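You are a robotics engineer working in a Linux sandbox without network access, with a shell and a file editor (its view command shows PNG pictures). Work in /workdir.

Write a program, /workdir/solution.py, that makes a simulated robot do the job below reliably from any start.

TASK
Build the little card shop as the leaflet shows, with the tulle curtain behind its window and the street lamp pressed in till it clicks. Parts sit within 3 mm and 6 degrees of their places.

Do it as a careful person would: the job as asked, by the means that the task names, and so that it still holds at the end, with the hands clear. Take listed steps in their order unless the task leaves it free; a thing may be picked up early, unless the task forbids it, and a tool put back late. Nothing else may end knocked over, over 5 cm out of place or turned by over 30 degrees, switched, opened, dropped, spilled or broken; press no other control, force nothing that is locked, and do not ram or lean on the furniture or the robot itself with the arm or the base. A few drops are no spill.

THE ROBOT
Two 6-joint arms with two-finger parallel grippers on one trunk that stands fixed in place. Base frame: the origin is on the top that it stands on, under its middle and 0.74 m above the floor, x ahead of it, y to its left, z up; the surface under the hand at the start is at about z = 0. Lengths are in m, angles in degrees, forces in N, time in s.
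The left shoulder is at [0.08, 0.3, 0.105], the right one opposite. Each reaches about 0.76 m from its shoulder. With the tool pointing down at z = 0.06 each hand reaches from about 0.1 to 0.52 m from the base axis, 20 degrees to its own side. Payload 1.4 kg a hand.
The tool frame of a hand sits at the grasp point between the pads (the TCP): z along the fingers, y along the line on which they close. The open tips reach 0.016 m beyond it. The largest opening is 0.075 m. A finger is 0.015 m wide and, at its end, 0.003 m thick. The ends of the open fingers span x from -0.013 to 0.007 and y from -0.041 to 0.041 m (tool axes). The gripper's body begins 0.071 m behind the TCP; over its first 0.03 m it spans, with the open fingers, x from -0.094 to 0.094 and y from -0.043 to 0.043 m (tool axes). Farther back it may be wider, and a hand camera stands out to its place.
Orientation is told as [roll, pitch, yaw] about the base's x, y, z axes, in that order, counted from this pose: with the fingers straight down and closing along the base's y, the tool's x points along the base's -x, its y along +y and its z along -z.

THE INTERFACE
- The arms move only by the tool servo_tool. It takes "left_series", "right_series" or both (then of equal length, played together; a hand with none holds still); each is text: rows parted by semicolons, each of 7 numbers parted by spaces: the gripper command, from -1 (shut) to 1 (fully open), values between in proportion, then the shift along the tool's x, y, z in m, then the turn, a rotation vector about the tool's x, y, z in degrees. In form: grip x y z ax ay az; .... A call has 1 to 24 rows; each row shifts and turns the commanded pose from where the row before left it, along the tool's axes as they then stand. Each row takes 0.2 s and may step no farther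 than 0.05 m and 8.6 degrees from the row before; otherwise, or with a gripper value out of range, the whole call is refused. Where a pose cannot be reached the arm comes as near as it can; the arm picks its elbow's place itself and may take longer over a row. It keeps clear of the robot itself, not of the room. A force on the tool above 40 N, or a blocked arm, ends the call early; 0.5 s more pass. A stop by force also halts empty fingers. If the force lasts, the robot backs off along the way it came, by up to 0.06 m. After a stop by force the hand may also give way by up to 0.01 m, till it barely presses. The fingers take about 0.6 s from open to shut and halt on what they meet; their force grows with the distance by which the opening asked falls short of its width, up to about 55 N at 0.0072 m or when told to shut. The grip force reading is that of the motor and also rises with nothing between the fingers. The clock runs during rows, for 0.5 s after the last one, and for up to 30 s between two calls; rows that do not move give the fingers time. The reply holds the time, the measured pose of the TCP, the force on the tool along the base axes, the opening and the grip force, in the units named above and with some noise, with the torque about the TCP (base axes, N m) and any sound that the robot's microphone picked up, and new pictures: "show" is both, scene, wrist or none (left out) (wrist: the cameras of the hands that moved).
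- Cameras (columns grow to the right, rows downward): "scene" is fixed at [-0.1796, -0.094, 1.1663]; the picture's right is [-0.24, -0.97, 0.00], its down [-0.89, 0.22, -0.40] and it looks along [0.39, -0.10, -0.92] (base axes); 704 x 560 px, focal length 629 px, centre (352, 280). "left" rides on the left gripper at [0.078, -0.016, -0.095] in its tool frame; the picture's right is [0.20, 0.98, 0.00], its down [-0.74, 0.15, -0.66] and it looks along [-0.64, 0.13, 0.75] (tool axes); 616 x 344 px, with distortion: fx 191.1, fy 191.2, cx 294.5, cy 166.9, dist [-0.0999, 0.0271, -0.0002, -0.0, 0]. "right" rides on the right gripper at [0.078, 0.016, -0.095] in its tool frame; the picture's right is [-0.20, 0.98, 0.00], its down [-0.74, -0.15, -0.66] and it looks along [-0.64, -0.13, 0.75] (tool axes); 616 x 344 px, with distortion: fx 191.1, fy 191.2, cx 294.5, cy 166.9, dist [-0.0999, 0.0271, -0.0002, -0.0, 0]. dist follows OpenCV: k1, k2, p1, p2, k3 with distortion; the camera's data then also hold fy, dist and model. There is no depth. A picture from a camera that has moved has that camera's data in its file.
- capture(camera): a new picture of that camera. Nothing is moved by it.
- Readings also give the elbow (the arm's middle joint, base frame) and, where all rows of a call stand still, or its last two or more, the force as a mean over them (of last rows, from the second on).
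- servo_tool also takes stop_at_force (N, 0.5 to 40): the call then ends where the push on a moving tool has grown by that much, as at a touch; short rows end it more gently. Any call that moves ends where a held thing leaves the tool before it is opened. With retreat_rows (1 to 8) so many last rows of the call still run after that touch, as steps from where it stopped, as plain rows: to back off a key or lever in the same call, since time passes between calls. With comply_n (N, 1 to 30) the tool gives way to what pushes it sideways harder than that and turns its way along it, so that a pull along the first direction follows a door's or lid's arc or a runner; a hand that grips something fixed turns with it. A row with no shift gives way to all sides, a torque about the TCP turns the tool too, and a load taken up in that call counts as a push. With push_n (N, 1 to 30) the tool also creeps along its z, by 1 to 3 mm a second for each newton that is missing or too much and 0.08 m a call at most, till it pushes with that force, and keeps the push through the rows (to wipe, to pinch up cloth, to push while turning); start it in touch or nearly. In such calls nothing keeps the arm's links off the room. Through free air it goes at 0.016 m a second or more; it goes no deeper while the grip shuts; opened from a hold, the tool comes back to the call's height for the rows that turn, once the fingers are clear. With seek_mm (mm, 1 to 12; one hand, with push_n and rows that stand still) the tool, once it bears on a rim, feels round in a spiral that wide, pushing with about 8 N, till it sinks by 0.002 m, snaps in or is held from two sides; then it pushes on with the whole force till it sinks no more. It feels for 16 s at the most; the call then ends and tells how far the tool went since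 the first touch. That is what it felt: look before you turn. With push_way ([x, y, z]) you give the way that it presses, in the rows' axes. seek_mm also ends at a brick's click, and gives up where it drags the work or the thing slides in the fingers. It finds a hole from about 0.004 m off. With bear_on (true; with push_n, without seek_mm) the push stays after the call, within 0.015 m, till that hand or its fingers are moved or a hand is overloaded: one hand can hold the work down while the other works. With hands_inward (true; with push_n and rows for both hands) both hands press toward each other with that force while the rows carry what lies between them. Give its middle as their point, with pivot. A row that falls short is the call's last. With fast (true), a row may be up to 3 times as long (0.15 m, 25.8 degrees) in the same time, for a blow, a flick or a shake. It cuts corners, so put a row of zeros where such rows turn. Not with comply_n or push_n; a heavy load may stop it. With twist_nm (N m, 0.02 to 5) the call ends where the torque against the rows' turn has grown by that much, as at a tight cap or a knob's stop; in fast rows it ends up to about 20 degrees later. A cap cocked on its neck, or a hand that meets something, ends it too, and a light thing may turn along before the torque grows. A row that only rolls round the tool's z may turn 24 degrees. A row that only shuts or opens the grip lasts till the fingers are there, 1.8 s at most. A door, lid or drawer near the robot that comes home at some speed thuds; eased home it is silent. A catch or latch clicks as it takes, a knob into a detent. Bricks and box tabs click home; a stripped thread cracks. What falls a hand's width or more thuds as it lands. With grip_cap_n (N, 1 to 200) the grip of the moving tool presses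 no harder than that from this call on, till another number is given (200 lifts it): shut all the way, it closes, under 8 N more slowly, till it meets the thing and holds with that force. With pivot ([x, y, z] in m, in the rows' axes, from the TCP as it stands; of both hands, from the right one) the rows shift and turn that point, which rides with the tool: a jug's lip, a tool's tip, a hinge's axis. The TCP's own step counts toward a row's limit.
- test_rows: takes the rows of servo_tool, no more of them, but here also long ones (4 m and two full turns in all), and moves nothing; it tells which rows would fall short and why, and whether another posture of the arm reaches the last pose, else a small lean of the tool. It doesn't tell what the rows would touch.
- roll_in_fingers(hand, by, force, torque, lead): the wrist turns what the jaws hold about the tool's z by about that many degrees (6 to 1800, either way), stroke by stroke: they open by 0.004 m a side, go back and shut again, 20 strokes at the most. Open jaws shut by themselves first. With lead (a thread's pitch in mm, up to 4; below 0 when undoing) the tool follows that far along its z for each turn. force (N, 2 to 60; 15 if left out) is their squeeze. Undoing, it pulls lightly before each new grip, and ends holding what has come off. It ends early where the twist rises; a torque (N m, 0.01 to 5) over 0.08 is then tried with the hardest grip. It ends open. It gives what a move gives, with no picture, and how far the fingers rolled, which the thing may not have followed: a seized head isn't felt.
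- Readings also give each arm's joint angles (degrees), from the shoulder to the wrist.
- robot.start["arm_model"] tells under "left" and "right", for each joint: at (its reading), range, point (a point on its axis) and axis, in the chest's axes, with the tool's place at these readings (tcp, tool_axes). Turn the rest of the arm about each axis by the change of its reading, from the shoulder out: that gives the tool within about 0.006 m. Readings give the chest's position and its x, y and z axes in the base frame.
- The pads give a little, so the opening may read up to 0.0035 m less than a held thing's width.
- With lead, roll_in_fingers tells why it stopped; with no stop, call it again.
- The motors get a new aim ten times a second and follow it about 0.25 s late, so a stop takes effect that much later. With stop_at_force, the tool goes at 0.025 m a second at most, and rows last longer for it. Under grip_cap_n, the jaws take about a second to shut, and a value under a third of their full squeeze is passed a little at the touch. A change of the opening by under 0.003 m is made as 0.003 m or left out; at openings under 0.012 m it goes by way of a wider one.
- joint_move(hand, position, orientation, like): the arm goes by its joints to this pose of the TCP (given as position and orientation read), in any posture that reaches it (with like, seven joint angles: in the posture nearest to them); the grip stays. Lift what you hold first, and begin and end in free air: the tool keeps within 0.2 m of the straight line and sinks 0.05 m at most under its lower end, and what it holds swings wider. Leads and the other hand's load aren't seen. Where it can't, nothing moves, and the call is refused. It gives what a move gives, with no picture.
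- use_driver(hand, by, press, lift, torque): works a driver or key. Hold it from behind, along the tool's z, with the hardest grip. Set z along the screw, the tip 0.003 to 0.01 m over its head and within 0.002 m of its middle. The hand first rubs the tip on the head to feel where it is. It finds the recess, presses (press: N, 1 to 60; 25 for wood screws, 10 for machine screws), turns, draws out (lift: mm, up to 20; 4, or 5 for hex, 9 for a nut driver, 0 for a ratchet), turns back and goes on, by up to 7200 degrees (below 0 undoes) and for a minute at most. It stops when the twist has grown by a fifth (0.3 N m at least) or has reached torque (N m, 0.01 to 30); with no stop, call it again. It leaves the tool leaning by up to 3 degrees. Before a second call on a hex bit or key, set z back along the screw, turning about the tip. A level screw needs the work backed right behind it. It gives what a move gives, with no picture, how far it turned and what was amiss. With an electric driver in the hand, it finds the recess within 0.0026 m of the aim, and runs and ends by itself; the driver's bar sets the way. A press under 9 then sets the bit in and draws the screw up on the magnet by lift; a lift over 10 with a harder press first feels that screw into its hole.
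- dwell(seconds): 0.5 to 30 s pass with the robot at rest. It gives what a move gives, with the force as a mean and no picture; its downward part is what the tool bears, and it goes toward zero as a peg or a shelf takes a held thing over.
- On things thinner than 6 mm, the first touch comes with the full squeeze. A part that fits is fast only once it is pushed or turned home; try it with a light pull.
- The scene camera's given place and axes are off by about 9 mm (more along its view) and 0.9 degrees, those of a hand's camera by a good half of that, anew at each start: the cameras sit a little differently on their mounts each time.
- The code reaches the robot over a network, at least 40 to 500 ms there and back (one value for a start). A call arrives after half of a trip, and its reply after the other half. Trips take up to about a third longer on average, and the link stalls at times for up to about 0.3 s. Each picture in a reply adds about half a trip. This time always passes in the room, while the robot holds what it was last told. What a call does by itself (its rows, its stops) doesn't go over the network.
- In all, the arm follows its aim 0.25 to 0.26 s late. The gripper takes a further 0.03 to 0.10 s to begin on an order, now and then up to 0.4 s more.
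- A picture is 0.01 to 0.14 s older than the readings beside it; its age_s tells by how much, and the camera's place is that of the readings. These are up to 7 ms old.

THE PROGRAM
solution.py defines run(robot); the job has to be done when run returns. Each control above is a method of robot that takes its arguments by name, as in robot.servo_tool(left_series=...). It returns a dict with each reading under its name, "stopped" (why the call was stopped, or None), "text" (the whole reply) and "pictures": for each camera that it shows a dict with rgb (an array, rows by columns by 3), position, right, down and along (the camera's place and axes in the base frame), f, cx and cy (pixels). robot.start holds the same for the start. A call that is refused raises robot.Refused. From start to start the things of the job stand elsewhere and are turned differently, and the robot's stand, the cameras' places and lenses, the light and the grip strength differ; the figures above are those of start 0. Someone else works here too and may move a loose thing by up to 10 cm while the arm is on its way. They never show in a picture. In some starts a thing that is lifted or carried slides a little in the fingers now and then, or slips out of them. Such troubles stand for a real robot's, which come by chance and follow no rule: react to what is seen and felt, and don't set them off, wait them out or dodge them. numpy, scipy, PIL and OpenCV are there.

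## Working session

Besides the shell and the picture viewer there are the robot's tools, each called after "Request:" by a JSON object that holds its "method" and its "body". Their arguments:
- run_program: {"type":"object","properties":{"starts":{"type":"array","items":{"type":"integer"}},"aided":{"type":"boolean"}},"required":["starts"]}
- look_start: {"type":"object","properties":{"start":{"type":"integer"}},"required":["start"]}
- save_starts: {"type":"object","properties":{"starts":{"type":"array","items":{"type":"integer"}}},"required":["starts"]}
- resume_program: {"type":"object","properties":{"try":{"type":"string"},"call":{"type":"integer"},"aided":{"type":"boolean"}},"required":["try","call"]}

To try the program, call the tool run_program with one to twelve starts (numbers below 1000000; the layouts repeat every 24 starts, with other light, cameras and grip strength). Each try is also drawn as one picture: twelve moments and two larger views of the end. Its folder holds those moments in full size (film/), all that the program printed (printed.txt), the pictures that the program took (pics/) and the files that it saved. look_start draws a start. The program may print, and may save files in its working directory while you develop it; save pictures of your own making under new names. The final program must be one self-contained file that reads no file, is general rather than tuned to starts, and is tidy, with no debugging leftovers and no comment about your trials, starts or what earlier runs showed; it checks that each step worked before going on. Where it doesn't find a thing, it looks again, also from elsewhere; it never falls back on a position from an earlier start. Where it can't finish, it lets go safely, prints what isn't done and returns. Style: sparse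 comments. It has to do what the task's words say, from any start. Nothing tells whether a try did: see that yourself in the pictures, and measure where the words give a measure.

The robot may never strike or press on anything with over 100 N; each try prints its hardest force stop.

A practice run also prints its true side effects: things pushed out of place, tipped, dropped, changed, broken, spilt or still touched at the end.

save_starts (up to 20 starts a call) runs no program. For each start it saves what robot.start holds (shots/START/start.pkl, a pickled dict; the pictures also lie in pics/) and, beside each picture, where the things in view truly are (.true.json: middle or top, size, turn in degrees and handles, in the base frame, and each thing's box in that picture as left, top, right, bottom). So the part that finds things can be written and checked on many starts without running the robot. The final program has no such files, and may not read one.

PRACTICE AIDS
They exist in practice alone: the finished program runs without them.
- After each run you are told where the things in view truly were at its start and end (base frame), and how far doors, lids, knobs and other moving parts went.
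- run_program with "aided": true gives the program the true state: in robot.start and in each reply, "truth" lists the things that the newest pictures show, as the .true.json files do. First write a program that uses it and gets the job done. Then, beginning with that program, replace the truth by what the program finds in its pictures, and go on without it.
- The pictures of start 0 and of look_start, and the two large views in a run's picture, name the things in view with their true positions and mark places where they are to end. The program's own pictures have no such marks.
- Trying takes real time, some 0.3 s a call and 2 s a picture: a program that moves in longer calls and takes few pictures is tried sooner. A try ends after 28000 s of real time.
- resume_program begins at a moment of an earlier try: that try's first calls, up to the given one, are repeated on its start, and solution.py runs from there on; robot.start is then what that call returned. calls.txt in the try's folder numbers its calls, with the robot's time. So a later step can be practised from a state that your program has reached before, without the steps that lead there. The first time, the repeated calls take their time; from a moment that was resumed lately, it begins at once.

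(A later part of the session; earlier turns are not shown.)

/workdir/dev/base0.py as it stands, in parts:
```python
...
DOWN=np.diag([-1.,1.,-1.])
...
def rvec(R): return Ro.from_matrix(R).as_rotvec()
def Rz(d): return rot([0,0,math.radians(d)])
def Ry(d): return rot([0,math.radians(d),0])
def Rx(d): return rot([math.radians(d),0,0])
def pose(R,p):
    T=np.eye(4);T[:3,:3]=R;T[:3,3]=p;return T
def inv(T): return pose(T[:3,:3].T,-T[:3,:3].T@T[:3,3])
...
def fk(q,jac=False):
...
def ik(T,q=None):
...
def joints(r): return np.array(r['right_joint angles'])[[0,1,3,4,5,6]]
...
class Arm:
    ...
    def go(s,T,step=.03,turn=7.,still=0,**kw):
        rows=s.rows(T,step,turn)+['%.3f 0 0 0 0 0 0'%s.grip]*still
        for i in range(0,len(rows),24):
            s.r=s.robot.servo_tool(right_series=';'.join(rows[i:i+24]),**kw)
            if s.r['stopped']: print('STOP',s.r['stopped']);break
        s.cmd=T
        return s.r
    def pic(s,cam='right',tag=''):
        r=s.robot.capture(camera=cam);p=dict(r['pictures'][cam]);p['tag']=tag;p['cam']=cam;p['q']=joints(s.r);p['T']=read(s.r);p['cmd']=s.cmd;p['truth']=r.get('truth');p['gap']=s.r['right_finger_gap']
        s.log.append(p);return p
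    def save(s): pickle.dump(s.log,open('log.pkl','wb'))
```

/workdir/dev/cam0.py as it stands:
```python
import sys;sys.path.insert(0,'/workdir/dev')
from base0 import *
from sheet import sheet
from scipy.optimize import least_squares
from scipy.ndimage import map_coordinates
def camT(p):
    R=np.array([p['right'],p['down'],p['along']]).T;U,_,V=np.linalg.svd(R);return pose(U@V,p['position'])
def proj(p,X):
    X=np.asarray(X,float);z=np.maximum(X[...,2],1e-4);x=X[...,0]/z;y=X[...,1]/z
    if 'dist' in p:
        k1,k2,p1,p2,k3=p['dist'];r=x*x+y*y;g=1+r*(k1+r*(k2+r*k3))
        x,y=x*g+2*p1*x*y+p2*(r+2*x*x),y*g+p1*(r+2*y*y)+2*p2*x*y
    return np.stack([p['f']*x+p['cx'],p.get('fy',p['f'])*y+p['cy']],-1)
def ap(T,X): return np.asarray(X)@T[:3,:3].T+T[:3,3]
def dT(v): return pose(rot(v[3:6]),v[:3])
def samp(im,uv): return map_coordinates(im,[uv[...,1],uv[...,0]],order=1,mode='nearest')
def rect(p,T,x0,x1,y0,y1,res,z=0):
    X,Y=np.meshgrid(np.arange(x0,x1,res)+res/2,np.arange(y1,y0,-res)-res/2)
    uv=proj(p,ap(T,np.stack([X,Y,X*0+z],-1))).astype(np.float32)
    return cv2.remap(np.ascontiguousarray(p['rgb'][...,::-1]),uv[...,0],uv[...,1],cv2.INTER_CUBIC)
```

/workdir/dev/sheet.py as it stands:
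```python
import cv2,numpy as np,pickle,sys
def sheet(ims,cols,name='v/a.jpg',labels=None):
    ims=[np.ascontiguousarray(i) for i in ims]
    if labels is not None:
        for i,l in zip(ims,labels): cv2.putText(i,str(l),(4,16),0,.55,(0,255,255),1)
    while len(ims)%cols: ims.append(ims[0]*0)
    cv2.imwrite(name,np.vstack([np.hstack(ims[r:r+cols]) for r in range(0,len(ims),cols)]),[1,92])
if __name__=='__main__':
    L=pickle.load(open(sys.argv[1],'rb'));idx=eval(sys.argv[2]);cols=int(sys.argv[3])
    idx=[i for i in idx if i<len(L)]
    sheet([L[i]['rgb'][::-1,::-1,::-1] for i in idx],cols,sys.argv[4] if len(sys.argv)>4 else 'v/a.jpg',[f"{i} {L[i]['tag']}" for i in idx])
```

View /workdir/v/a.jpg

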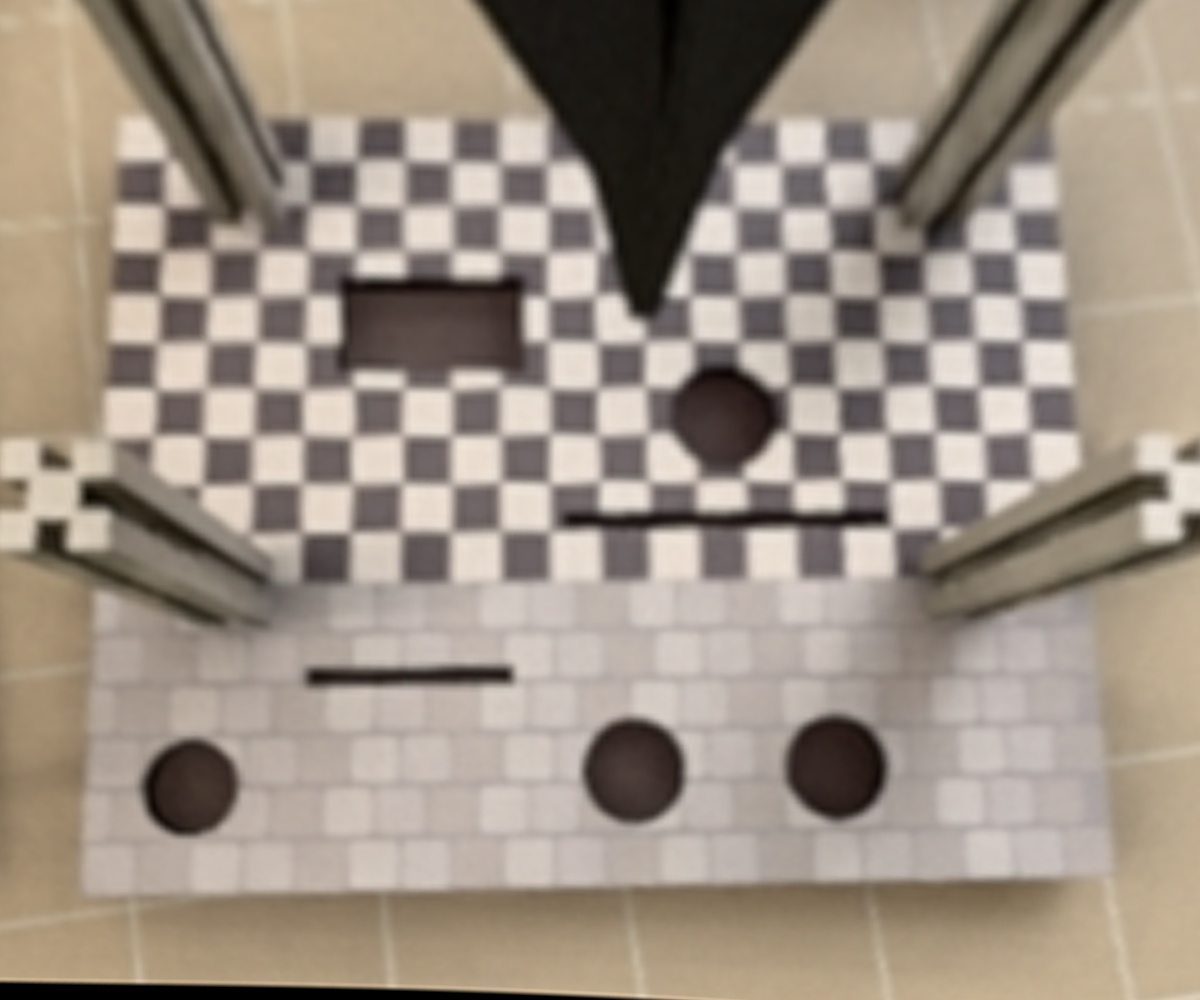

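```bash
cd /workdir; cat >> dev/cam0.py <<'E'
GX,GY=np.meshgrid(np.arange(-9,10),np.arange(-1,8))
COR=np.stack([GX.ravel()*.01,GY.ravel()*.01,GX.ravel()*0.],-1);SGN=(-1.)**((GX+GY).ravel())
def gray(p): return p['rgb'].astype(np.float32).mean(2)
def corners(p,T,g=None,it=6,rad=.004):
    g=gray(p) if g is None else g
    d=np.array([[a,b,0] for a in np.linspace(-1,1,7) for b in np.linspace(0,1,4) if b>0 or a>0])*rad
    Xc=ap(T,COR);uv0=proj(p,Xc)
    D=(proj(p,ap(T,COR[:,None]+d))-proj(p,ap(T,COR[:,None]-d)))/2
    gy,gx=np.gradient(g);uv=uv0.copy()
    for i in range(it):
        a=uv[:,None]+D;b=uv[:,None]-D
        r=samp(g,a)-samp(g,b);J=np.stack([samp(gx,a)-samp(gx,b),samp(gy,a)-samp(gy,b)],-1)
        H=np.einsum('nki,nkj->nij',J,J)+1e-1*np.eye(2)
        uv-=np.clip(np.linalg.solve(H,np.einsum('nki,nk->ni',J,r)[...,None])[...,0],-1,1)
    va=samp(g,uv[:,None]+D);vb=samp(g,uv[:,None]-D);v=np.hstack([va,vb]);v-=v.mean(1,keepdims=True)
    m=np.tile(np.tanh(d[:,0]/.0015)*np.tanh(d[:,1]/.0015),2)
    c=(v@m)/np.linalg.norm(m)/(np.linalg.norm(v,axis=1)+5)*SGN
    asym=np.linalg.norm(va-vb,axis=1)/(np.linalg.norm(v,axis=1)+5)
    h,w=g.shape;ins=(uv[:,0]>4)&(uv[:,0]<w-5)&(uv[:,1]>4)&(uv[:,1]<h-5)&(Xc[:,2]>.02)
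    return uv,c*ins,asym
def fitchk(p,T,n=4):
    for i in range(n):
        uv,c,asym=corners(p,T);ok=(c>.8)&(asym<.25)
        if ok.sum()<8: return T,ok,uv,9
        r=least_squares(lambda v:(proj(p,ap(T@dT(v),COR[ok]))-uv[ok]).ravel(),np.zeros(6),loss='cauchy',f_scale=.5 if i else 2,x_scale=[.01]*3+[.1]*3)
        T=T@dT(r.x)
    return T,ok,uv,np.median(np.abs(r.fun))*1.48
E
cat > t1.py <<'E'
import sys;sys.path.insert(0,'dev')
from cam0 import *
L=pickle.load(open('runs/005_start2/log.pkl','rb'))
p=L[6];T=pickle.load(open('v/T6.pkl','rb'))
px=np.array([[160,162],[1015,163],[155,532],[1033,527],[560,392]],float)
P=np.c_[-.12+px[:,0]*.0002,.1-px[:,1]*.0002,np.zeros(5)];uv=proj(p,ap(T,P))
X=np.array([[-.09,.07,0],[.09,.07,0],[-.09,-.01,0],[.09,-.01,0],[-.01,.02,0]])
r=least_squares(lambda v:(proj(p,ap(T@dT(v),X))-uv).ravel(),np.zeros(6));print(r.x,r.fun);T=T@dT(r.x)
uv,c,asym=corners(p,T);print(c.reshape(9,19).round(1))
T,ok,uv,e=fitchk(p,T);print(ok.sum(),e)
W=pose(Rz(-97),[.256,-.348,.017]);E=inv(camT(p))@W@inv(T);print(E[:3,3],np.degrees(rvec(E[:3,:3])))
cv2.imwrite('v/a.jpg',rect(p,T,-.12,.12,-.1,.1,.0002))
pickle.dump(T,open('v/T6b.pkl','wb'))
E
python3 t1.py
```

```text
[ 0.0011  0.0036 -0.0059 -0.1134  0.0583  0.0168] [-0.9027  0.9072  0.5487 -0.0791 -0.1386 -1.012  -0.4297 -0.1051  0.9327  0.3979]
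[[ 0.8 -0.7 -0.6 -0.9 -1.  -1.  -1.  -1.  -1.   0.1 -0.6  0.2 -0.6 -0.6 -0.6 -1.  -0.7 -0.5 -0.6]
 [ 0.2 -0.9 -1.  -1.  -1.  -1.  -1.  -1.  -1.  -1.  -1.  -1.  -0.9 -1.  -1.  -1.  -1.  -1.  -0.9]
 [-1.  -1.  -1.  -1.  -1.  -1.  -1.  -1.  -1.  -1.  -1.  -0.4 -0.2 -0.9 -1.  -1.  -1.  -1.  -1. ]
 [-1.  -1.  -1.  -1.  -0.9 -0.9 -0.9 -0.9 -1.  -1.  -1.   0.1 -0.4 -1.  -1.  -1.  -1.  -1.  -1. ]
 [-1.  -1.  -1.  -1.  -0.2 -0.3 -0.  -0.2 -1.  -1.  -1.  -1.  -1.  -1.  -1.  -1.  -1.  -1.  -1. ]
 [-1.  -1.  -1.  -1.   0.  -0.1 -0.1 -0.2 -1.  -1.  -0.2 -0.9 -1.  -1.  -1.  -1.  -1.  -1.  -1. ]
 [-1.  -1.  -0.9 -1.  -1.  -1.  -1.  -1.  -1.  -0.6 -0.2 -0.8 -1.  -1.  -1.  -0.9 -0.9 -1.  -1. ]
 [-1.  -0.8 -0.9 -0.9 -1.  -1.  -1.  -1.  -1.  -0.5 -0.  -0.4 -1.  -1.  -1.  -0.9 -0.8 -0.8 -1. ]
 [-0.9 -0.6  0.3 -1.  -1.  -1.  -1.  -1.  -1.   0.1 -0.2 -0.2  0.  -1.  -1.  -1.  -0.8  0.8  0.4]]
1 9
[ 0.0105  0.0184 -0.0047] [ 3.3181 -1.5929 -2.4679]
```

```bash
cd /workdir; sed -i 's/SGN=(-1.)/SGN=-(-1.)/' dev/cam0.py; python3 t1.py | tail -3; cat > t2.py <<'E'
import sys;sys.path.insert(0,'dev')
from cam0 import *
L=pickle.load(open('runs/005_start2/log.pkl','rb'))
p=L[6];T=pickle.load(open('v/T6b.pkl','rb'))
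T,ok,uv,e=fitchk(p,T)
r=proj(p,ap(T,COR))-uv;r[~ok]=np.nan
np.set_printoptions(precision=2)
print(r[:,0].reshape(9,19));print(r[:,1].reshape(9,19))
E
python3 t2.py
```

```text
 [ 0.9  0.6 -0.3  1.   1.   1.   1.   1.   1.  -0.1  0.2  0.2 -0.   1.   1.   1.   0.8 -0.8 -0.4]]
110 0.10259761772728097
[ 0.0035  0.0087 -0.0067] [ 0.9062 -0.276  -1.978 ]
[[  nan   nan   nan   nan  0.15 -0.28  0.06 -0.11   nan   nan   nan   nan   nan   nan   nan   nan   nan   nan   nan]
 [  nan   nan -0.02 -0.   -0.04  0.08  0.06 -0.07 -0.03  0.11  0.08 -0.11   nan -0.11  0.04 -0.02 -0.08  0.01   nan]
 [ 0.06  0.01 -0.01 -0.05  0.   -0.02  0.04 -0.04  0.09  0.01  0.02   nan   nan   nan -0.2   0.04 -0.05  0.04 -0.02]
 [ 0.02 -0.04 -0.07  0.01   nan   nan   nan   nan  0.05  0.09 -0.02   nan   nan -0.02  0.05 -0.12 -0.03 -0.06  0.04]
 [-0.07 -0.01  0.02  0.     nan   nan   nan   nan  0.03  0.03 -0.07 -0.08  0.04 -0.01 -0.09  0.1  -0.12 -0.01 -0.07]
 [-0.03 -0.08  0.07  0.01   nan   nan   nan   nan  0.05 -0.03   nan   nan -0.05  0.1  -0.01 -0.06  0.24 -0.05  0.09]
 [-0.01  0.22   nan  0.04  0.   -0.03  0.04 -0.03  0.06   nan   nan   nan  0.12 -0.03  0.3    nan   nan  0.2   0.02]
 [-0.05 -1.12   nan   nan  0.11 -0.19  0.   -0.    0.18   nan   nan   nan  0.06  0.12 -0.02   nan   nan   nan  0.14]
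 [  nan   nan   nan -0.11 -0.04  0.06 -0.08  0.06  0.06   nan   nan   nan   nan  0.09 -0.08 -0.23   nan   nan -1.78]]
[[  nan   nan   nan   nan -0.03 -0.02 -0.02 -0.02   nan   nan   nan   nan   nan   nan   nan   nan   nan   nan   nan]
 [  nan   nan  0.03 -0.09  0.06 -0.02  0.21 -0.06  0.14 -0.15 -0.03  0.08   nan  0.06 -0.15  0.08 -0.05  0.11   nan]
 [-0.11 -0.05  0.05 -0.07  0.09 -0.09  0.07  0.03 -0.17  0.1  -0.07   nan   nan   nan  0.02  0.02 -0.13  0.19 -0.09]
 [ 0.06 -0.04 -0.08  0.05   nan   nan   nan   nan -0.    0.1  -0.16   nan   nan -0.22  0.08 -0.16 -0.13  0.07  0.01]
 [ 0.04 -0.03 -0.07  0.23   nan   nan   nan   nan -0.24  0.07  0.08 -0.19  0.13 -0.06 -0.14  0.12 -0.01 -0.15 -0.08]
 [-0.11  0.06  0.03 -0.11   nan   nan   nan   nan  0.32 -0.01   nan   nan  0.02 -0.06 -0.19  0.13  0.18 -0.27  0.11]
 [ 0.16 -0.08   nan  0.06  0.12 -0.03 -0.12  0.1   0.17   nan   nan   nan  0.28 -0.07  0.14   nan   nan  0.22 -0.11]
 [-0.1   1.68   nan   nan  0.13  0.09 -0.09 -0.16  0.04   nan   nan   nan -0.03  0.18  0.01   nan   nan   nan  0.31]
 [  nan   nan   nan  0.15 -0.28 -0.14 -0.05  0.14  0.04   nan   nan   nan   nan  0.07 -0.15 -0.36   nan   nan -4.02]]
```

View /workdir/v/a.jpg

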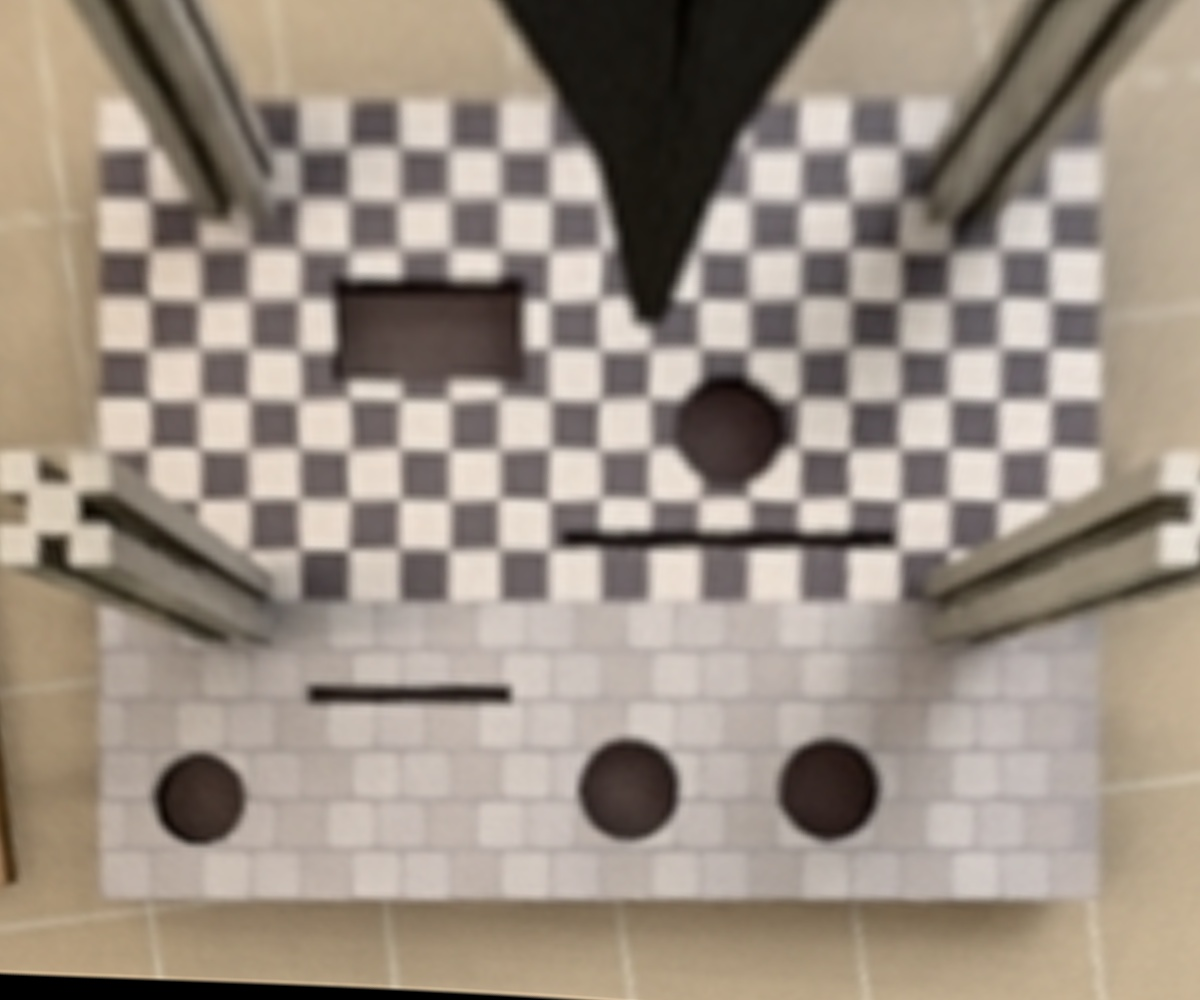

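```bash
cd /workdir; cat > dev/e3.py <<'E'
def run(robot):
    a=Arm(robot);rng=np.random.default_rng(1)
    tr={t['name']:t for t in robot.start['truth']};c=np.array(tr['shop plinth']['centre'])
    a.grip=-.9
    T=pose(Ry(2)@DOWN,[c[0]+.03,c[1],.14]);a.go(T,still=3)
    q0,m=ik(T);print(q0,m)
    rec=[]
    seq=list(np.arange(0,1.6,.15))+list(np.arange(1.35,-1.6,-.15))+list(np.arange(-1.35,1.3,.15))
    s=np.array([1,1,-1,1,1.5,1.5])
    for i,d in enumerate(seq):
        a.go(fk(q0+d*s));a.pic(tag='hyst');a.log[-1]['r']={k:v for k,v in a.r.items() if k.startswith('right')}
    n=0
    while n<45:
        yaw=rng.uniform(-110,110);R=Rz(yaw)@Ry(-rng.uniform(-18,15))@Rx(rng.uniform(-18,18))@DOWN
        p=np.r_[c[:2]+rng.uniform(-.05,.05,2)+.04*np.array([math.cos(math.radians(yaw)),math.sin(math.radians(yaw))]),rng.uniform(.135,.2)]
        T=pose(R,p);q,m=ik(T,joints(a.r))
        if m<3: continue
        qa=ik(a.cmd,joints(a.r))[0];k=int(np.abs(q-qa).max()/6)+1
        path=[fk(qa+(q-qa)*i/k) for i in range(1,k+1)]
        if min(P[2,3] for P in path)<.133 or k>14: continue
        rows=[]
        for P in path: rows+=a.rows(P,.04,8);a.cmd=P
        for i in range(0,len(rows),24): a.r=robot.servo_tool(right_series=';'.join(rows[i:i+24]))
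        a.pic(tag='rand');a.log[-1]['r']={k:v for k,v in a.r.items() if k.startswith('right')};n+=1
    a.save()
E
cat dev/base0.py dev/e3.py > solution.py
```

```text
(no output)
```

Request:
{"method": "run_program", "body": {"starts": [2,7,19], "aided": true}}

```text
start 2: the program ran to its end; ended at 250 s after 191 calls; force stops 0; side effects: none; picture: runs/006_start2/film.png
truly, at the start (base frame, m): shop plinth middle [0.256, -0.348, 0.051], turned -97.0 degrees; striped rear wall middle [0.438, -0.128, 0.048], turned -90.0 degrees; short side wall middle [0.27, -0.168, 0.048], turned -90.0 degrees; short side wall middle [0.326, -0.088, 0.048], turned -90.0 degrees; shop front wall middle [0.382, -0.128, 0.048], turned -90.0 degrees; tulle curtain middle [0.214, -0.168, 0.045], turned -90.0 degrees; arched gate middle [0.212, -0.078, 0.04], turned -90.0 degrees; little shop counter middle [0.402, -0.458, 0.017], turned 118.0 degrees; little rose pot middle [0.44, -0.37, 0.016], turned 174.0 degrees; little rose pot middle [0.073, -0.577, 0.016], turned 152.0 degrees; lattice roof middle [0.381, -0.652, 0.023], turned -106.0 degrees; roof sign middle [0.268, -0.083, 0.024], turned -90.0 degrees; brick chimney middle [0.233, -0.552, 0.017], turned 106.0 degrees; little street lamp middle [0.277, -0.646, 0.038], turned 87.0 degrees; blue house page middle [0.37, 0.295, 0.005], turned -92.0 degrees; card shop leaflet middle [0.581, -0.356, 0.133], turned -87.0 degrees
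truly, at the end (base frame, m): shop plinth middle [0.26, -0.412, 0.051], turned -97.0 degrees; striped rear wall middle [0.438, -0.128, 0.048], turned -90.0 degrees; short side wall middle [0.27, -0.168, 0.048], turned -90.0 degrees; short side wall middle [0.326, -0.088, 0.048], turned -90.0 degrees; shop front wall middle [0.382, -0.128, 0.048], turned -90.0 degrees; tulle curtain middle [0.214, -0.168, 0.045], turned -90.0 degrees; arched gate middle [0.212, -0.078, 0.04], turned -90.0 degrees; little shop counter middle [0.402, -0.458, 0.017], turned 118.0 degrees; little rose pot middle [0.44, -0.37, 0.016], turned 174.0 degrees; little rose pot middle [0.073, -0.577, 0.016], turned 152.0 degrees; lattice roof middle [0.381, -0.652, 0.023], turned -106.0 degrees; roof sign middle [0.268, -0.083, 0.024], turned -90.0 degrees; brick chimney middle [0.233, -0.552, 0.017], turned 106.0 degrees; little street lamp middle [0.277, -0.646, 0.038], turned 87.0 degrees; blue house page middle [0.37, 0.295, 0.005], turned -92.0 degrees; shop-front cover middle [0.218, 0.25, 0.006], turned -88.0 degrees
[-9.8736  2.2618 99.2667 80.4419 90.3429 -9.8677] 7.558086233723529

start 7: the program ran to its end; ended at 173 s after 189 calls; force stops 0; side effects: none; picture: runs/006_start7/film.png
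truly, at the start (base frame, m): shop plinth middle [0.277, -0.409, 0.051], turned -91.0 degrees; striped rear wall middle [0.441, -0.2, 0.048], turned -90.0 degrees; short side wall middle [0.273, -0.24, 0.048], turned -90.0 degrees; short side wall middle [0.329, -0.16, 0.048], turned -90.0 degrees; shop front wall middle [0.385, -0.2, 0.048], turned -90.0 degrees; tulle curtain middle [0.217, -0.24, 0.045], turned -90.0 degrees; arched gate middle [0.215, -0.15, 0.04], turned -90.0 degrees; little dress form middle [0.254, -0.595, 0.035], turned 125.0 degrees; little shop counter middle [0.142, -0.502, 0.017], turned -58.0 degrees; little rose pot middle [0.352, -0.561, 0.016], turned -112.0 degrees; little rose pot middle [0.399, -0.486, 0.016], turned -54.0 degrees; lattice roof middle [0.365, -0.708, 0.023], turned -90.0 degrees; roof sign middle [0.271, -0.155, 0.024], turned -90.0 degrees; brick chimney middle [0.058, -0.53, 0.017], turned 61.0 degrees; little street lamp middle [0.219, -0.68, 0.038], turned 113.0 degrees; blue house page middle [0.37, 0.245, 0.005], turned -92.0 degrees
truly, at the end (base frame, m): shop plinth middle [0.277, -0.409, 0.051], turned -91.0 degrees; striped rear wall middle [0.441, -0.2, 0.048], turned -90.0 degrees; short side wall middle [0.273, -0.24, 0.048], turned -90.0 degrees; short side wall middle [0.329, -0.16, 0.048], turned -90.0 degrees; shop front wall middle [0.385, -0.2, 0.048], turned -90.0 degrees; tulle curtain middle [0.217, -0.24, 0.045], turned -90.0 degrees; arched gate middle [0.215, -0.15, 0.04], turned -90.0 degrees; little dress form middle [0.254, -0.595, 0.035], turned 125.0 degrees; little shop counter middle [0.142, -0.502, 0.017], turned -58.0 degrees; little rose pot middle [0.352, -0.561,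 0.016], turned -112.0 degrees; little rose pot middle [0.399, -0.486, 0.016], turned -54.0 degrees; lattice roof middle [0.365, -0.708, 0.023], turned -90.0 degrees; roof sign middle [0.271, -0.155, 0.024], turned -90.0 degrees; brick chimney middle [0.058, -0.53, 0.017], turned 61.0 degrees; little street lamp middle [0.219, -0.68, 0.038], turned 113.0 degrees; blue house page middle [0.37, 0.245, 0.005], turned -92.0 degrees
[-20.1672  10.1938  90.4329  81.2508  90.6894 -20.1559] 6.749217713182119

start 19: the program ran to its end; ended at 191 s after 190 calls; force stops 0; side effects: none; picture: runs/006_start19/film.png
truly, at the start (base frame, m): shop plinth middle [0.258, -0.393, 0.051], turned -95.0 degrees; striped rear wall middle [0.437, -0.178, 0.048], turned -90.0 degrees; short side wall middle [0.269, -0.219, 0.048], turned -90.0 degrees; short side wall middle [0.324, -0.139, 0.048], turned -90.0 degrees; shop front wall middle [0.381, -0.179, 0.048], turned -90.0 degrees; tulle curtain middle [0.213, -0.22, 0.045], turned -90.0 degrees; arched gate middle [0.211, -0.13, 0.04], turned -90.0 degrees; little dress form middle [0.351, -0.535, 0.035], turned -87.0 degrees; little shop counter middle [0.08, -0.637, 0.017], turned 1.0 degrees; little rose pot middle [0.075, -0.446, 0.016], turned 72.0 degrees; little rose pot middle [0.22, -0.594, 0.016], turned 44.0 degrees; lattice roof middle [0.378, -0.708, 0.023], turned -112.0 degrees; roof sign middle [0.267, -0.134, 0.024], turned -90.0 degrees; brick chimney middle [0.398, -0.527, 0.017], turned -108.0 degrees; little street lamp middle [0.248, -0.757, 0.038], turned 56.0 degrees; blue house page middle [0.37, 0.245, 0.005], turned -92.0 degrees
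truly, at the end (base frame, m): shop plinth middle [0.258, -0.393, 0.051], turned -95.0 degrees; striped rear wall middle [0.437, -0.178, 0.048], turned -90.0 degrees; short side wall middle [0.269, -0.219, 0.048], turned -90.0 degrees; short side wall middle [0.324, -0.139, 0.048], turned -90.0 degrees; shop front wall middle [0.381, -0.179, 0.048], turned -90.0 degrees; tulle curtain middle [0.213, -0.22, 0.045], turned -90.0 degrees; arched gate middle [0.211, -0.13, 0.04], turned -90.0 degrees; little dress form middle [0.351, -0.535, 0.035], turned -87.0 degrees; little shop counter middle [0.08, -0.637, 0.017], turned 1.0 degrees; little rose pot middle [0.075, -0.446, 0.016], turned 72.0 degrees; little rose pot middle [0.22, -0.594, 0.016], turned 44.0 degrees; lattice roof middle [0.378, -0.708, 0.023], turned -112.0 degrees; roof sign middle [0.267, -0.134, 0.024], turned -90.0 degrees; brick chimney middle [0.398, -0.527, 0.017], turned -108.0 degrees; little street lamp middle [0.248, -0.757, 0.038], turned 56.0 degrees; blue house page middle [0.37, 0.245, 0.005], turned -92.0 degrees
[-18.5106   5.0778  96.2612  80.5576  90.6348 -18.5001] 7.442363173378212
```

```bash
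cd /workdir; ls runs
```

```text
003_start8
004_start2
005_start2
006_start19
006_start2
006_start7
```

```bash
cd /workdir; cat >> dev/cam0.py <<'E'
from scipy.spatial import cKDTree
def unproj(p,uv):
    uv=np.asarray(uv,float);x0=(uv[...,0]-p['cx'])/p['f'];y0=(uv[...,1]-p['cy'])/p.get('fy',p['f']);x,y=x0,y0
    if 'dist' in p:
        k1,k2,p1,p2,k3=p['dist']
        for i in range(12):
            r=x*x+y*y;g=1+r*(k1+r*(k2+r*k3));x,y=(x0-2*p1*x*y-p2*(r+2*x*x))/g,(y0-p1*(r+2*y*y)-2*p2*x*y)/g
    return np.stack([x,y,np.ones_like(x)],-1)
def onplane(p,C,uv,z):
    d=unproj(p,uv)@C[:3,:3].T;s=(z-C[2,3])/np.minimum(d[...,2],-1e-3);return C[:3,3]+d*s[...,None]
def saddles(g):
    s=cv2.GaussianBlur(np.log(g+20),(0,0),1.3);gy,gx=np.gradient(s);gxy,gxx=np.gradient(gx);gyy=np.gradient(gy,axis=0)
    R=gxy*gxy-gxx*gyy;y,x=np.nonzero((R==cv2.dilate(R,np.ones((5,5))))&(R>2e-4))
    k=(x>4)&(y>4)&(x<g.shape[1]-5)&(y<g.shape[0]-5);uv=np.c_[x,y][k].astype(float)
    a=np.linspace(0,np.pi,8,endpoint=False);D=2.8*np.c_[np.cos(a),np.sin(a)]
    for i in range(3):
        A=uv[:,None]+D;B=uv[:,None]-D;r=samp(s,A)-samp(s,B);J=np.stack([samp(gx,A)-samp(gx,B),samp(gy,A)-samp(gy,B)],-1)
        uv-=np.clip(np.linalg.solve(np.einsum('nki,nkj->nij',J,J)+1e-6*np.eye(2),np.einsum('nki,nk->ni',J,r)[...,None])[...,0],-1,1)
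    A=samp(s,uv[:,None]+D);B=samp(s,uv[:,None]-D)
    return uv[np.abs(A-B).mean(1)<.4*(A+B).std(1)]
def top_class(x,y):
    c=np.where(y>-.02,((np.floor(x/.01)+np.floor(y/.01))%2==0)*1,2)
    for hx,hy,r in [(.026,.014,.0107),(.006,-.058,.01),(.046,-.058,.01),(-.08,-.06,.009)]: c=np.where(np.hypot(x-hx,y-hy)<r,3,c)
    for hx,hy,a,b in [(-.034,.034,.0188,.01),(.0255,-.0075,.0335,.0015),(-.038,-.039,.0205,.0015)]: c=np.where((abs(x-hx)<a)&(abs(y-hy)<b),3,c)
    return np.where((abs(x)>.1)|(abs(y)>.08),4,c)
def find_plinth(p,C,dbg=False):
    g=gray(p);uv=saddles(g);P=onplane(p,C,uv,.017)[:,:2];k=np.linalg.norm(P-C[:2,3],axis=1)<.4;uv=uv[k];P=P[k]
    if len(P)<12: return None
    tree=cKDTree(P);d,nb=tree.query(P,5);V=P[nb[:,1:]]-P[:,None]
    z=(V[...,0]+1j*V[...,1])/.01;q=np.abs((z**4).mean(1))/(np.abs(z)**4).mean(1)-np.abs(z.mean(1))-np.abs(np.log(np.abs(z))).mean(1)
    n=unproj(p,uv)[:,:2];best=None
    for s in np.argsort(-q)[:3]:
        e=np.abs(z[s]).mean()*np.exp(1j*np.angle((z[s]**4).mean())/4)*.01
        w=((P-P[s])@[1,1j])/e;ij=np.c_[w.real,w.imag]
        for rad in [1.6,2.5,3.5,5,7,10,20]:
            I=np.round(ij);ok=(np.abs(ij-I).max(1)<.25)&(np.hypot(*I.T)<rad)
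            if ok.sum()<6: break
            H=cv2.findHomography(n[ok],I[ok],cv2.RANSAC,.2)[0]
            if H is None: break
            ij=cv2.perspectiveTransform(n[None],H)[0]
        else:
            I=np.round(ij);ok=(np.abs(ij-I).max(1)<.12)&(np.hypot(*I.T)<20)
            if best is None or ok.sum()>best[0].sum(): best=ok,I,e,s
    if best is None or best[0].sum()<12: return None
    ok,I,e,s=best
    T=inv(C)@pose(Rz(np.degrees(np.angle(e))),[*P[s],.017]);X=np.c_[I[ok]*.01,np.zeros(ok.sum())]
    r=least_squares(lambda v:(proj(p,ap(T@dT(v),X))-uv[ok]).ravel(),np.zeros(6),loss='cauchy',f_scale=1,x_scale=[.01]*3+[.1]*3);T=T@dT(r.x)
    a=(np.arange(-24,24)+.5)*.01;XX,YY=np.meshgrid(a,a);Xc=ap(T,np.stack([XX,YY,XX*0],-1));u=proj(p,Xc)
    vis=(u[...,0]>0)&(u[...,0]<g.shape[1]-1)&(u[...,1]>0)&(u[...,1]<g.shape[0]-1)&(Xc[...,2]>.02)
    col=np.stack([samp(cv2.GaussianBlur(p['rgb'][...,c].astype(np.float32),(0,0),.8),u) for c in range(3)],-1)+3
    i=I[ok].astype(int)+24;i=i[(i>0).all(1)&(i<48).all(1)]
    quad=np.stack([col[i[:,1]-b,i[:,0]-a_] for a_ in (0,1) for b in (0,1)],1);o=np.argsort(quad.sum(2),1)
    white=np.median(quad[np.arange(len(i)),o[:,2]],0);dark=np.median(quad[np.arange(len(i)),o[:,1]],0)
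    L=np.log(col/white);v=L.mean(2)/np.log(dark/white).mean();yel=L[...,0]-L[...,2]
    ga=lambda x,m,s:np.exp(-.5*((x-m)/s)**2)/s
    lik=np.stack([ga(v,1,.25)*ga(yel,-.1,.12),ga(v,0.05,.22)*ga(yel,0,.06),ga(v,.2,.22)*ga(yel,-.06,.06),ga(v,1.5,.4)*ga(yel,0,.2),ga(v,.3,.3)*ga(yel,.25,.1)])
    lik=np.log(lik+1.5)*vis
    tx,ty=np.meshgrid((np.arange(-12,12)+.5)*.01,(np.arange(-10,10)+.5)*.01);tc=top_class(tx,ty);res=[]
    base=lik.max(0)*.5
    for k in range(4):
        t=np.rot90(tc,-k)
        S=sum(cv2.matchTemplate((lik[c]-base).astype(np.float32),(t==c).astype(np.float32),cv2.TM_CCORR) for c in range(5))
        for f in np.argsort(-S.ravel())[:2]:
            y,x=np.unravel_index(f,S.shape);res.append((S[y,x],k,(x+t.shape[1]/2-24)*.01,(y+t.shape[0]/2-24)*.01))
    res.sort(reverse=True)
    if dbg: print(ok.sum(),np.array(res[:3]).round(2).tolist())
    sc,k,x,y=res[0]
    return T@pose(Rz(90*k),[x,y,0]),sc-res[1][0]
E
cat > t3.py <<'E'
import sys;sys.path.insert(0,'dev')
from cam0 import *
L=pickle.load(open('runs/005_start2/log.pkl','rb'))
p=L[6];T=pickle.load(open('v/T6b.pkl','rb'))
print(top_class(np.array([-.095,-.085]),np.array([.075,.075])), samp(gray(p),proj(p,ap(T,[[-.095,.075,0],[-.085,.075,0],[-.095,.065,0]]))))
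for i in range(2,17):
    p=L[i];t=time.time();r=find_plinth(p,camT(p),True)
    if r is None: print(i,None);continue
    T,ok,uv,e=fitchk(p,r[0]);W=camT(p)@T
    print(i,ok.sum(),round(e,3),W[:3,3],Ro.from_matrix(W[:3,:3]).as_euler('xyz',degrees=True),round(time.time()-t,2))
E
python3 t3.py
```

```text
[0 1] [214.0542  67.1031  89.0966]
62 [[221.01, 3.0, -0.05, -0.03], [219.61, 3.0, -0.06, -0.02], [142.46, 2.0, -0.08, -0.01]]
2 0 9 [ 0.2665 -0.3446  0.0024] [  1.7331   1.76   -98.2778] 0.06
63 [[220.09, 3.0, -0.05, -0.01], [218.37, 3.0, -0.06, 0.0], [143.76, 2.0, -0.08, 0.01]]
3 0 9 [ 0.2664 -0.3445  0.004 ] [  0.5005   2.0851 -98.1328] 0.05
157 [[395.74, 3.0, -0.01, -0.08], [370.78, 3.0, -0.02, -0.09], [338.71, 1.0, 0.03, -0.08]]
4 0 9 [ 0.2656 -0.3482  0.006 ] [ -0.4339   1.2029 -98.6195] 0.05
157 [[496.42, 3.0, 0.0, -0.07], [463.51, 3.0, -0.01, -0.08], [297.51, 1.0, 0.04, -0.07]]
5 0 9 [ 0.2654 -0.3493  0.0077] [  0.8475   2.7002 -98.2457] 0.05
132 [[553.4, 3.0, -0.01, -0.09], [533.38, 3.0, -0.01, -0.07], [277.59, 0.0, 0.01, -0.06]]
6 0 9 [ 0.2543 -0.3583  0.0071] [  1.5827   1.9398 -98.2757] 0.05
139 [[495.33, 3.0, -0.02, -0.06], [486.13, 3.0, -0.02, -0.08], [291.2, 1.0, 0.03, -0.07]]
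7 0 9 [ 0.2558 -0.3352  0.0044] [  1.2614   0.875  -98.3612] 0.05
126 [[452.03, 3.0, -0.01, -0.07], [422.58, 3.0, -0.01, -0.09], [289.9, 2.0, 0.01, -0.06]]
8 0 9 [ 0.2536 -0.3337  0.0041] [  0.2735   1.6641 -98.2142] 0.05
98 [[403.76, 3.0, 0.0, -0.07], [367.51, 3.0, 0.0, -0.09], [256.44, 0.0, 0.0, -0.06]]
9 0 9 [ 0.2566 -0.3318  0.005 ] [  0.6645   1.8378 -98.0808] 0.05
157 [[522.29, 3.0, -0.06, -0.02], [489.65, 3.0, -0.06, 0.0], [284.76, 1.0, -0.01, -0.01]]
10 0 9 [ 0.2559 -0.3588  0.0074] [  2.6022   1.4951 -98.4344] 0.05
114 [[440.01, 3.0, -0.05, -0.02], [412.98, 3.0, -0.05, -0.04], [270.62, 0.0, -0.06, -0.04]]
11 0 9 [ 0.2583 -0.3609  0.0087] [  3.8147   0.5735 -98.5135] 0.05
91 [[453.85, 3.0, -0.06, 0.01], [429.14, 3.0, -0.06, -0.01], [286.62, 2.0, -0.04, 0.0]]
12 0 9 [ 0.2612 -0.3649  0.0116] [  3.4022   0.178  -98.3564] 0.05
75 [[243.73, 3.0, -0.05, -0.03], [235.47, 3.0, -0.06, -0.04], [156.48, 2.0, -0.08, -0.01]]
13 0 9 [ 0.2647 -0.3457  0.0042] [  0.3933   2.2145 -98.0431] 0.05
86 [[246.15, 3.0, -0.05, -0.03], [236.22, 3.0, -0.06, -0.02], [169.02, 2.0, -0.08, -0.01]]
14 0 9 [ 0.2621 -0.3454  0.0035] [  0.6903   2.0068 -98.3404] 0.05
126 [[354.72, 3.0, -0.03, -0.08], [353.17, 3.0, -0.04, -0.09], [257.89, 1.0, 0.01, -0.08]]
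15 0 9 [ 0.2631 -0.3467  0.0041] [  1.7641   1.8595 -98.6837] 0.06
64 [[220.89, 3.0, -0.02, -0.08], [211.46, 3.0, -0.03, -0.07], [155.18, 0.0, -0.05, -0.06]]
16 0 9 [ 0.2613 -0.3457  0.0018] [  2.8716   3.459  -98.3855] 0.06/workdir/dev/cam0.py:77: RuntimeWarning: divide by zero encountered in log
  z=(V[...,0]+1j*V[...,1])/.01;q=np.abs((z**4).mean(1))/(np.abs(z)**4).mean(1)-np.abs(z.mean(1))-np.abs(np.log(np.abs(z))).mean(1)
```

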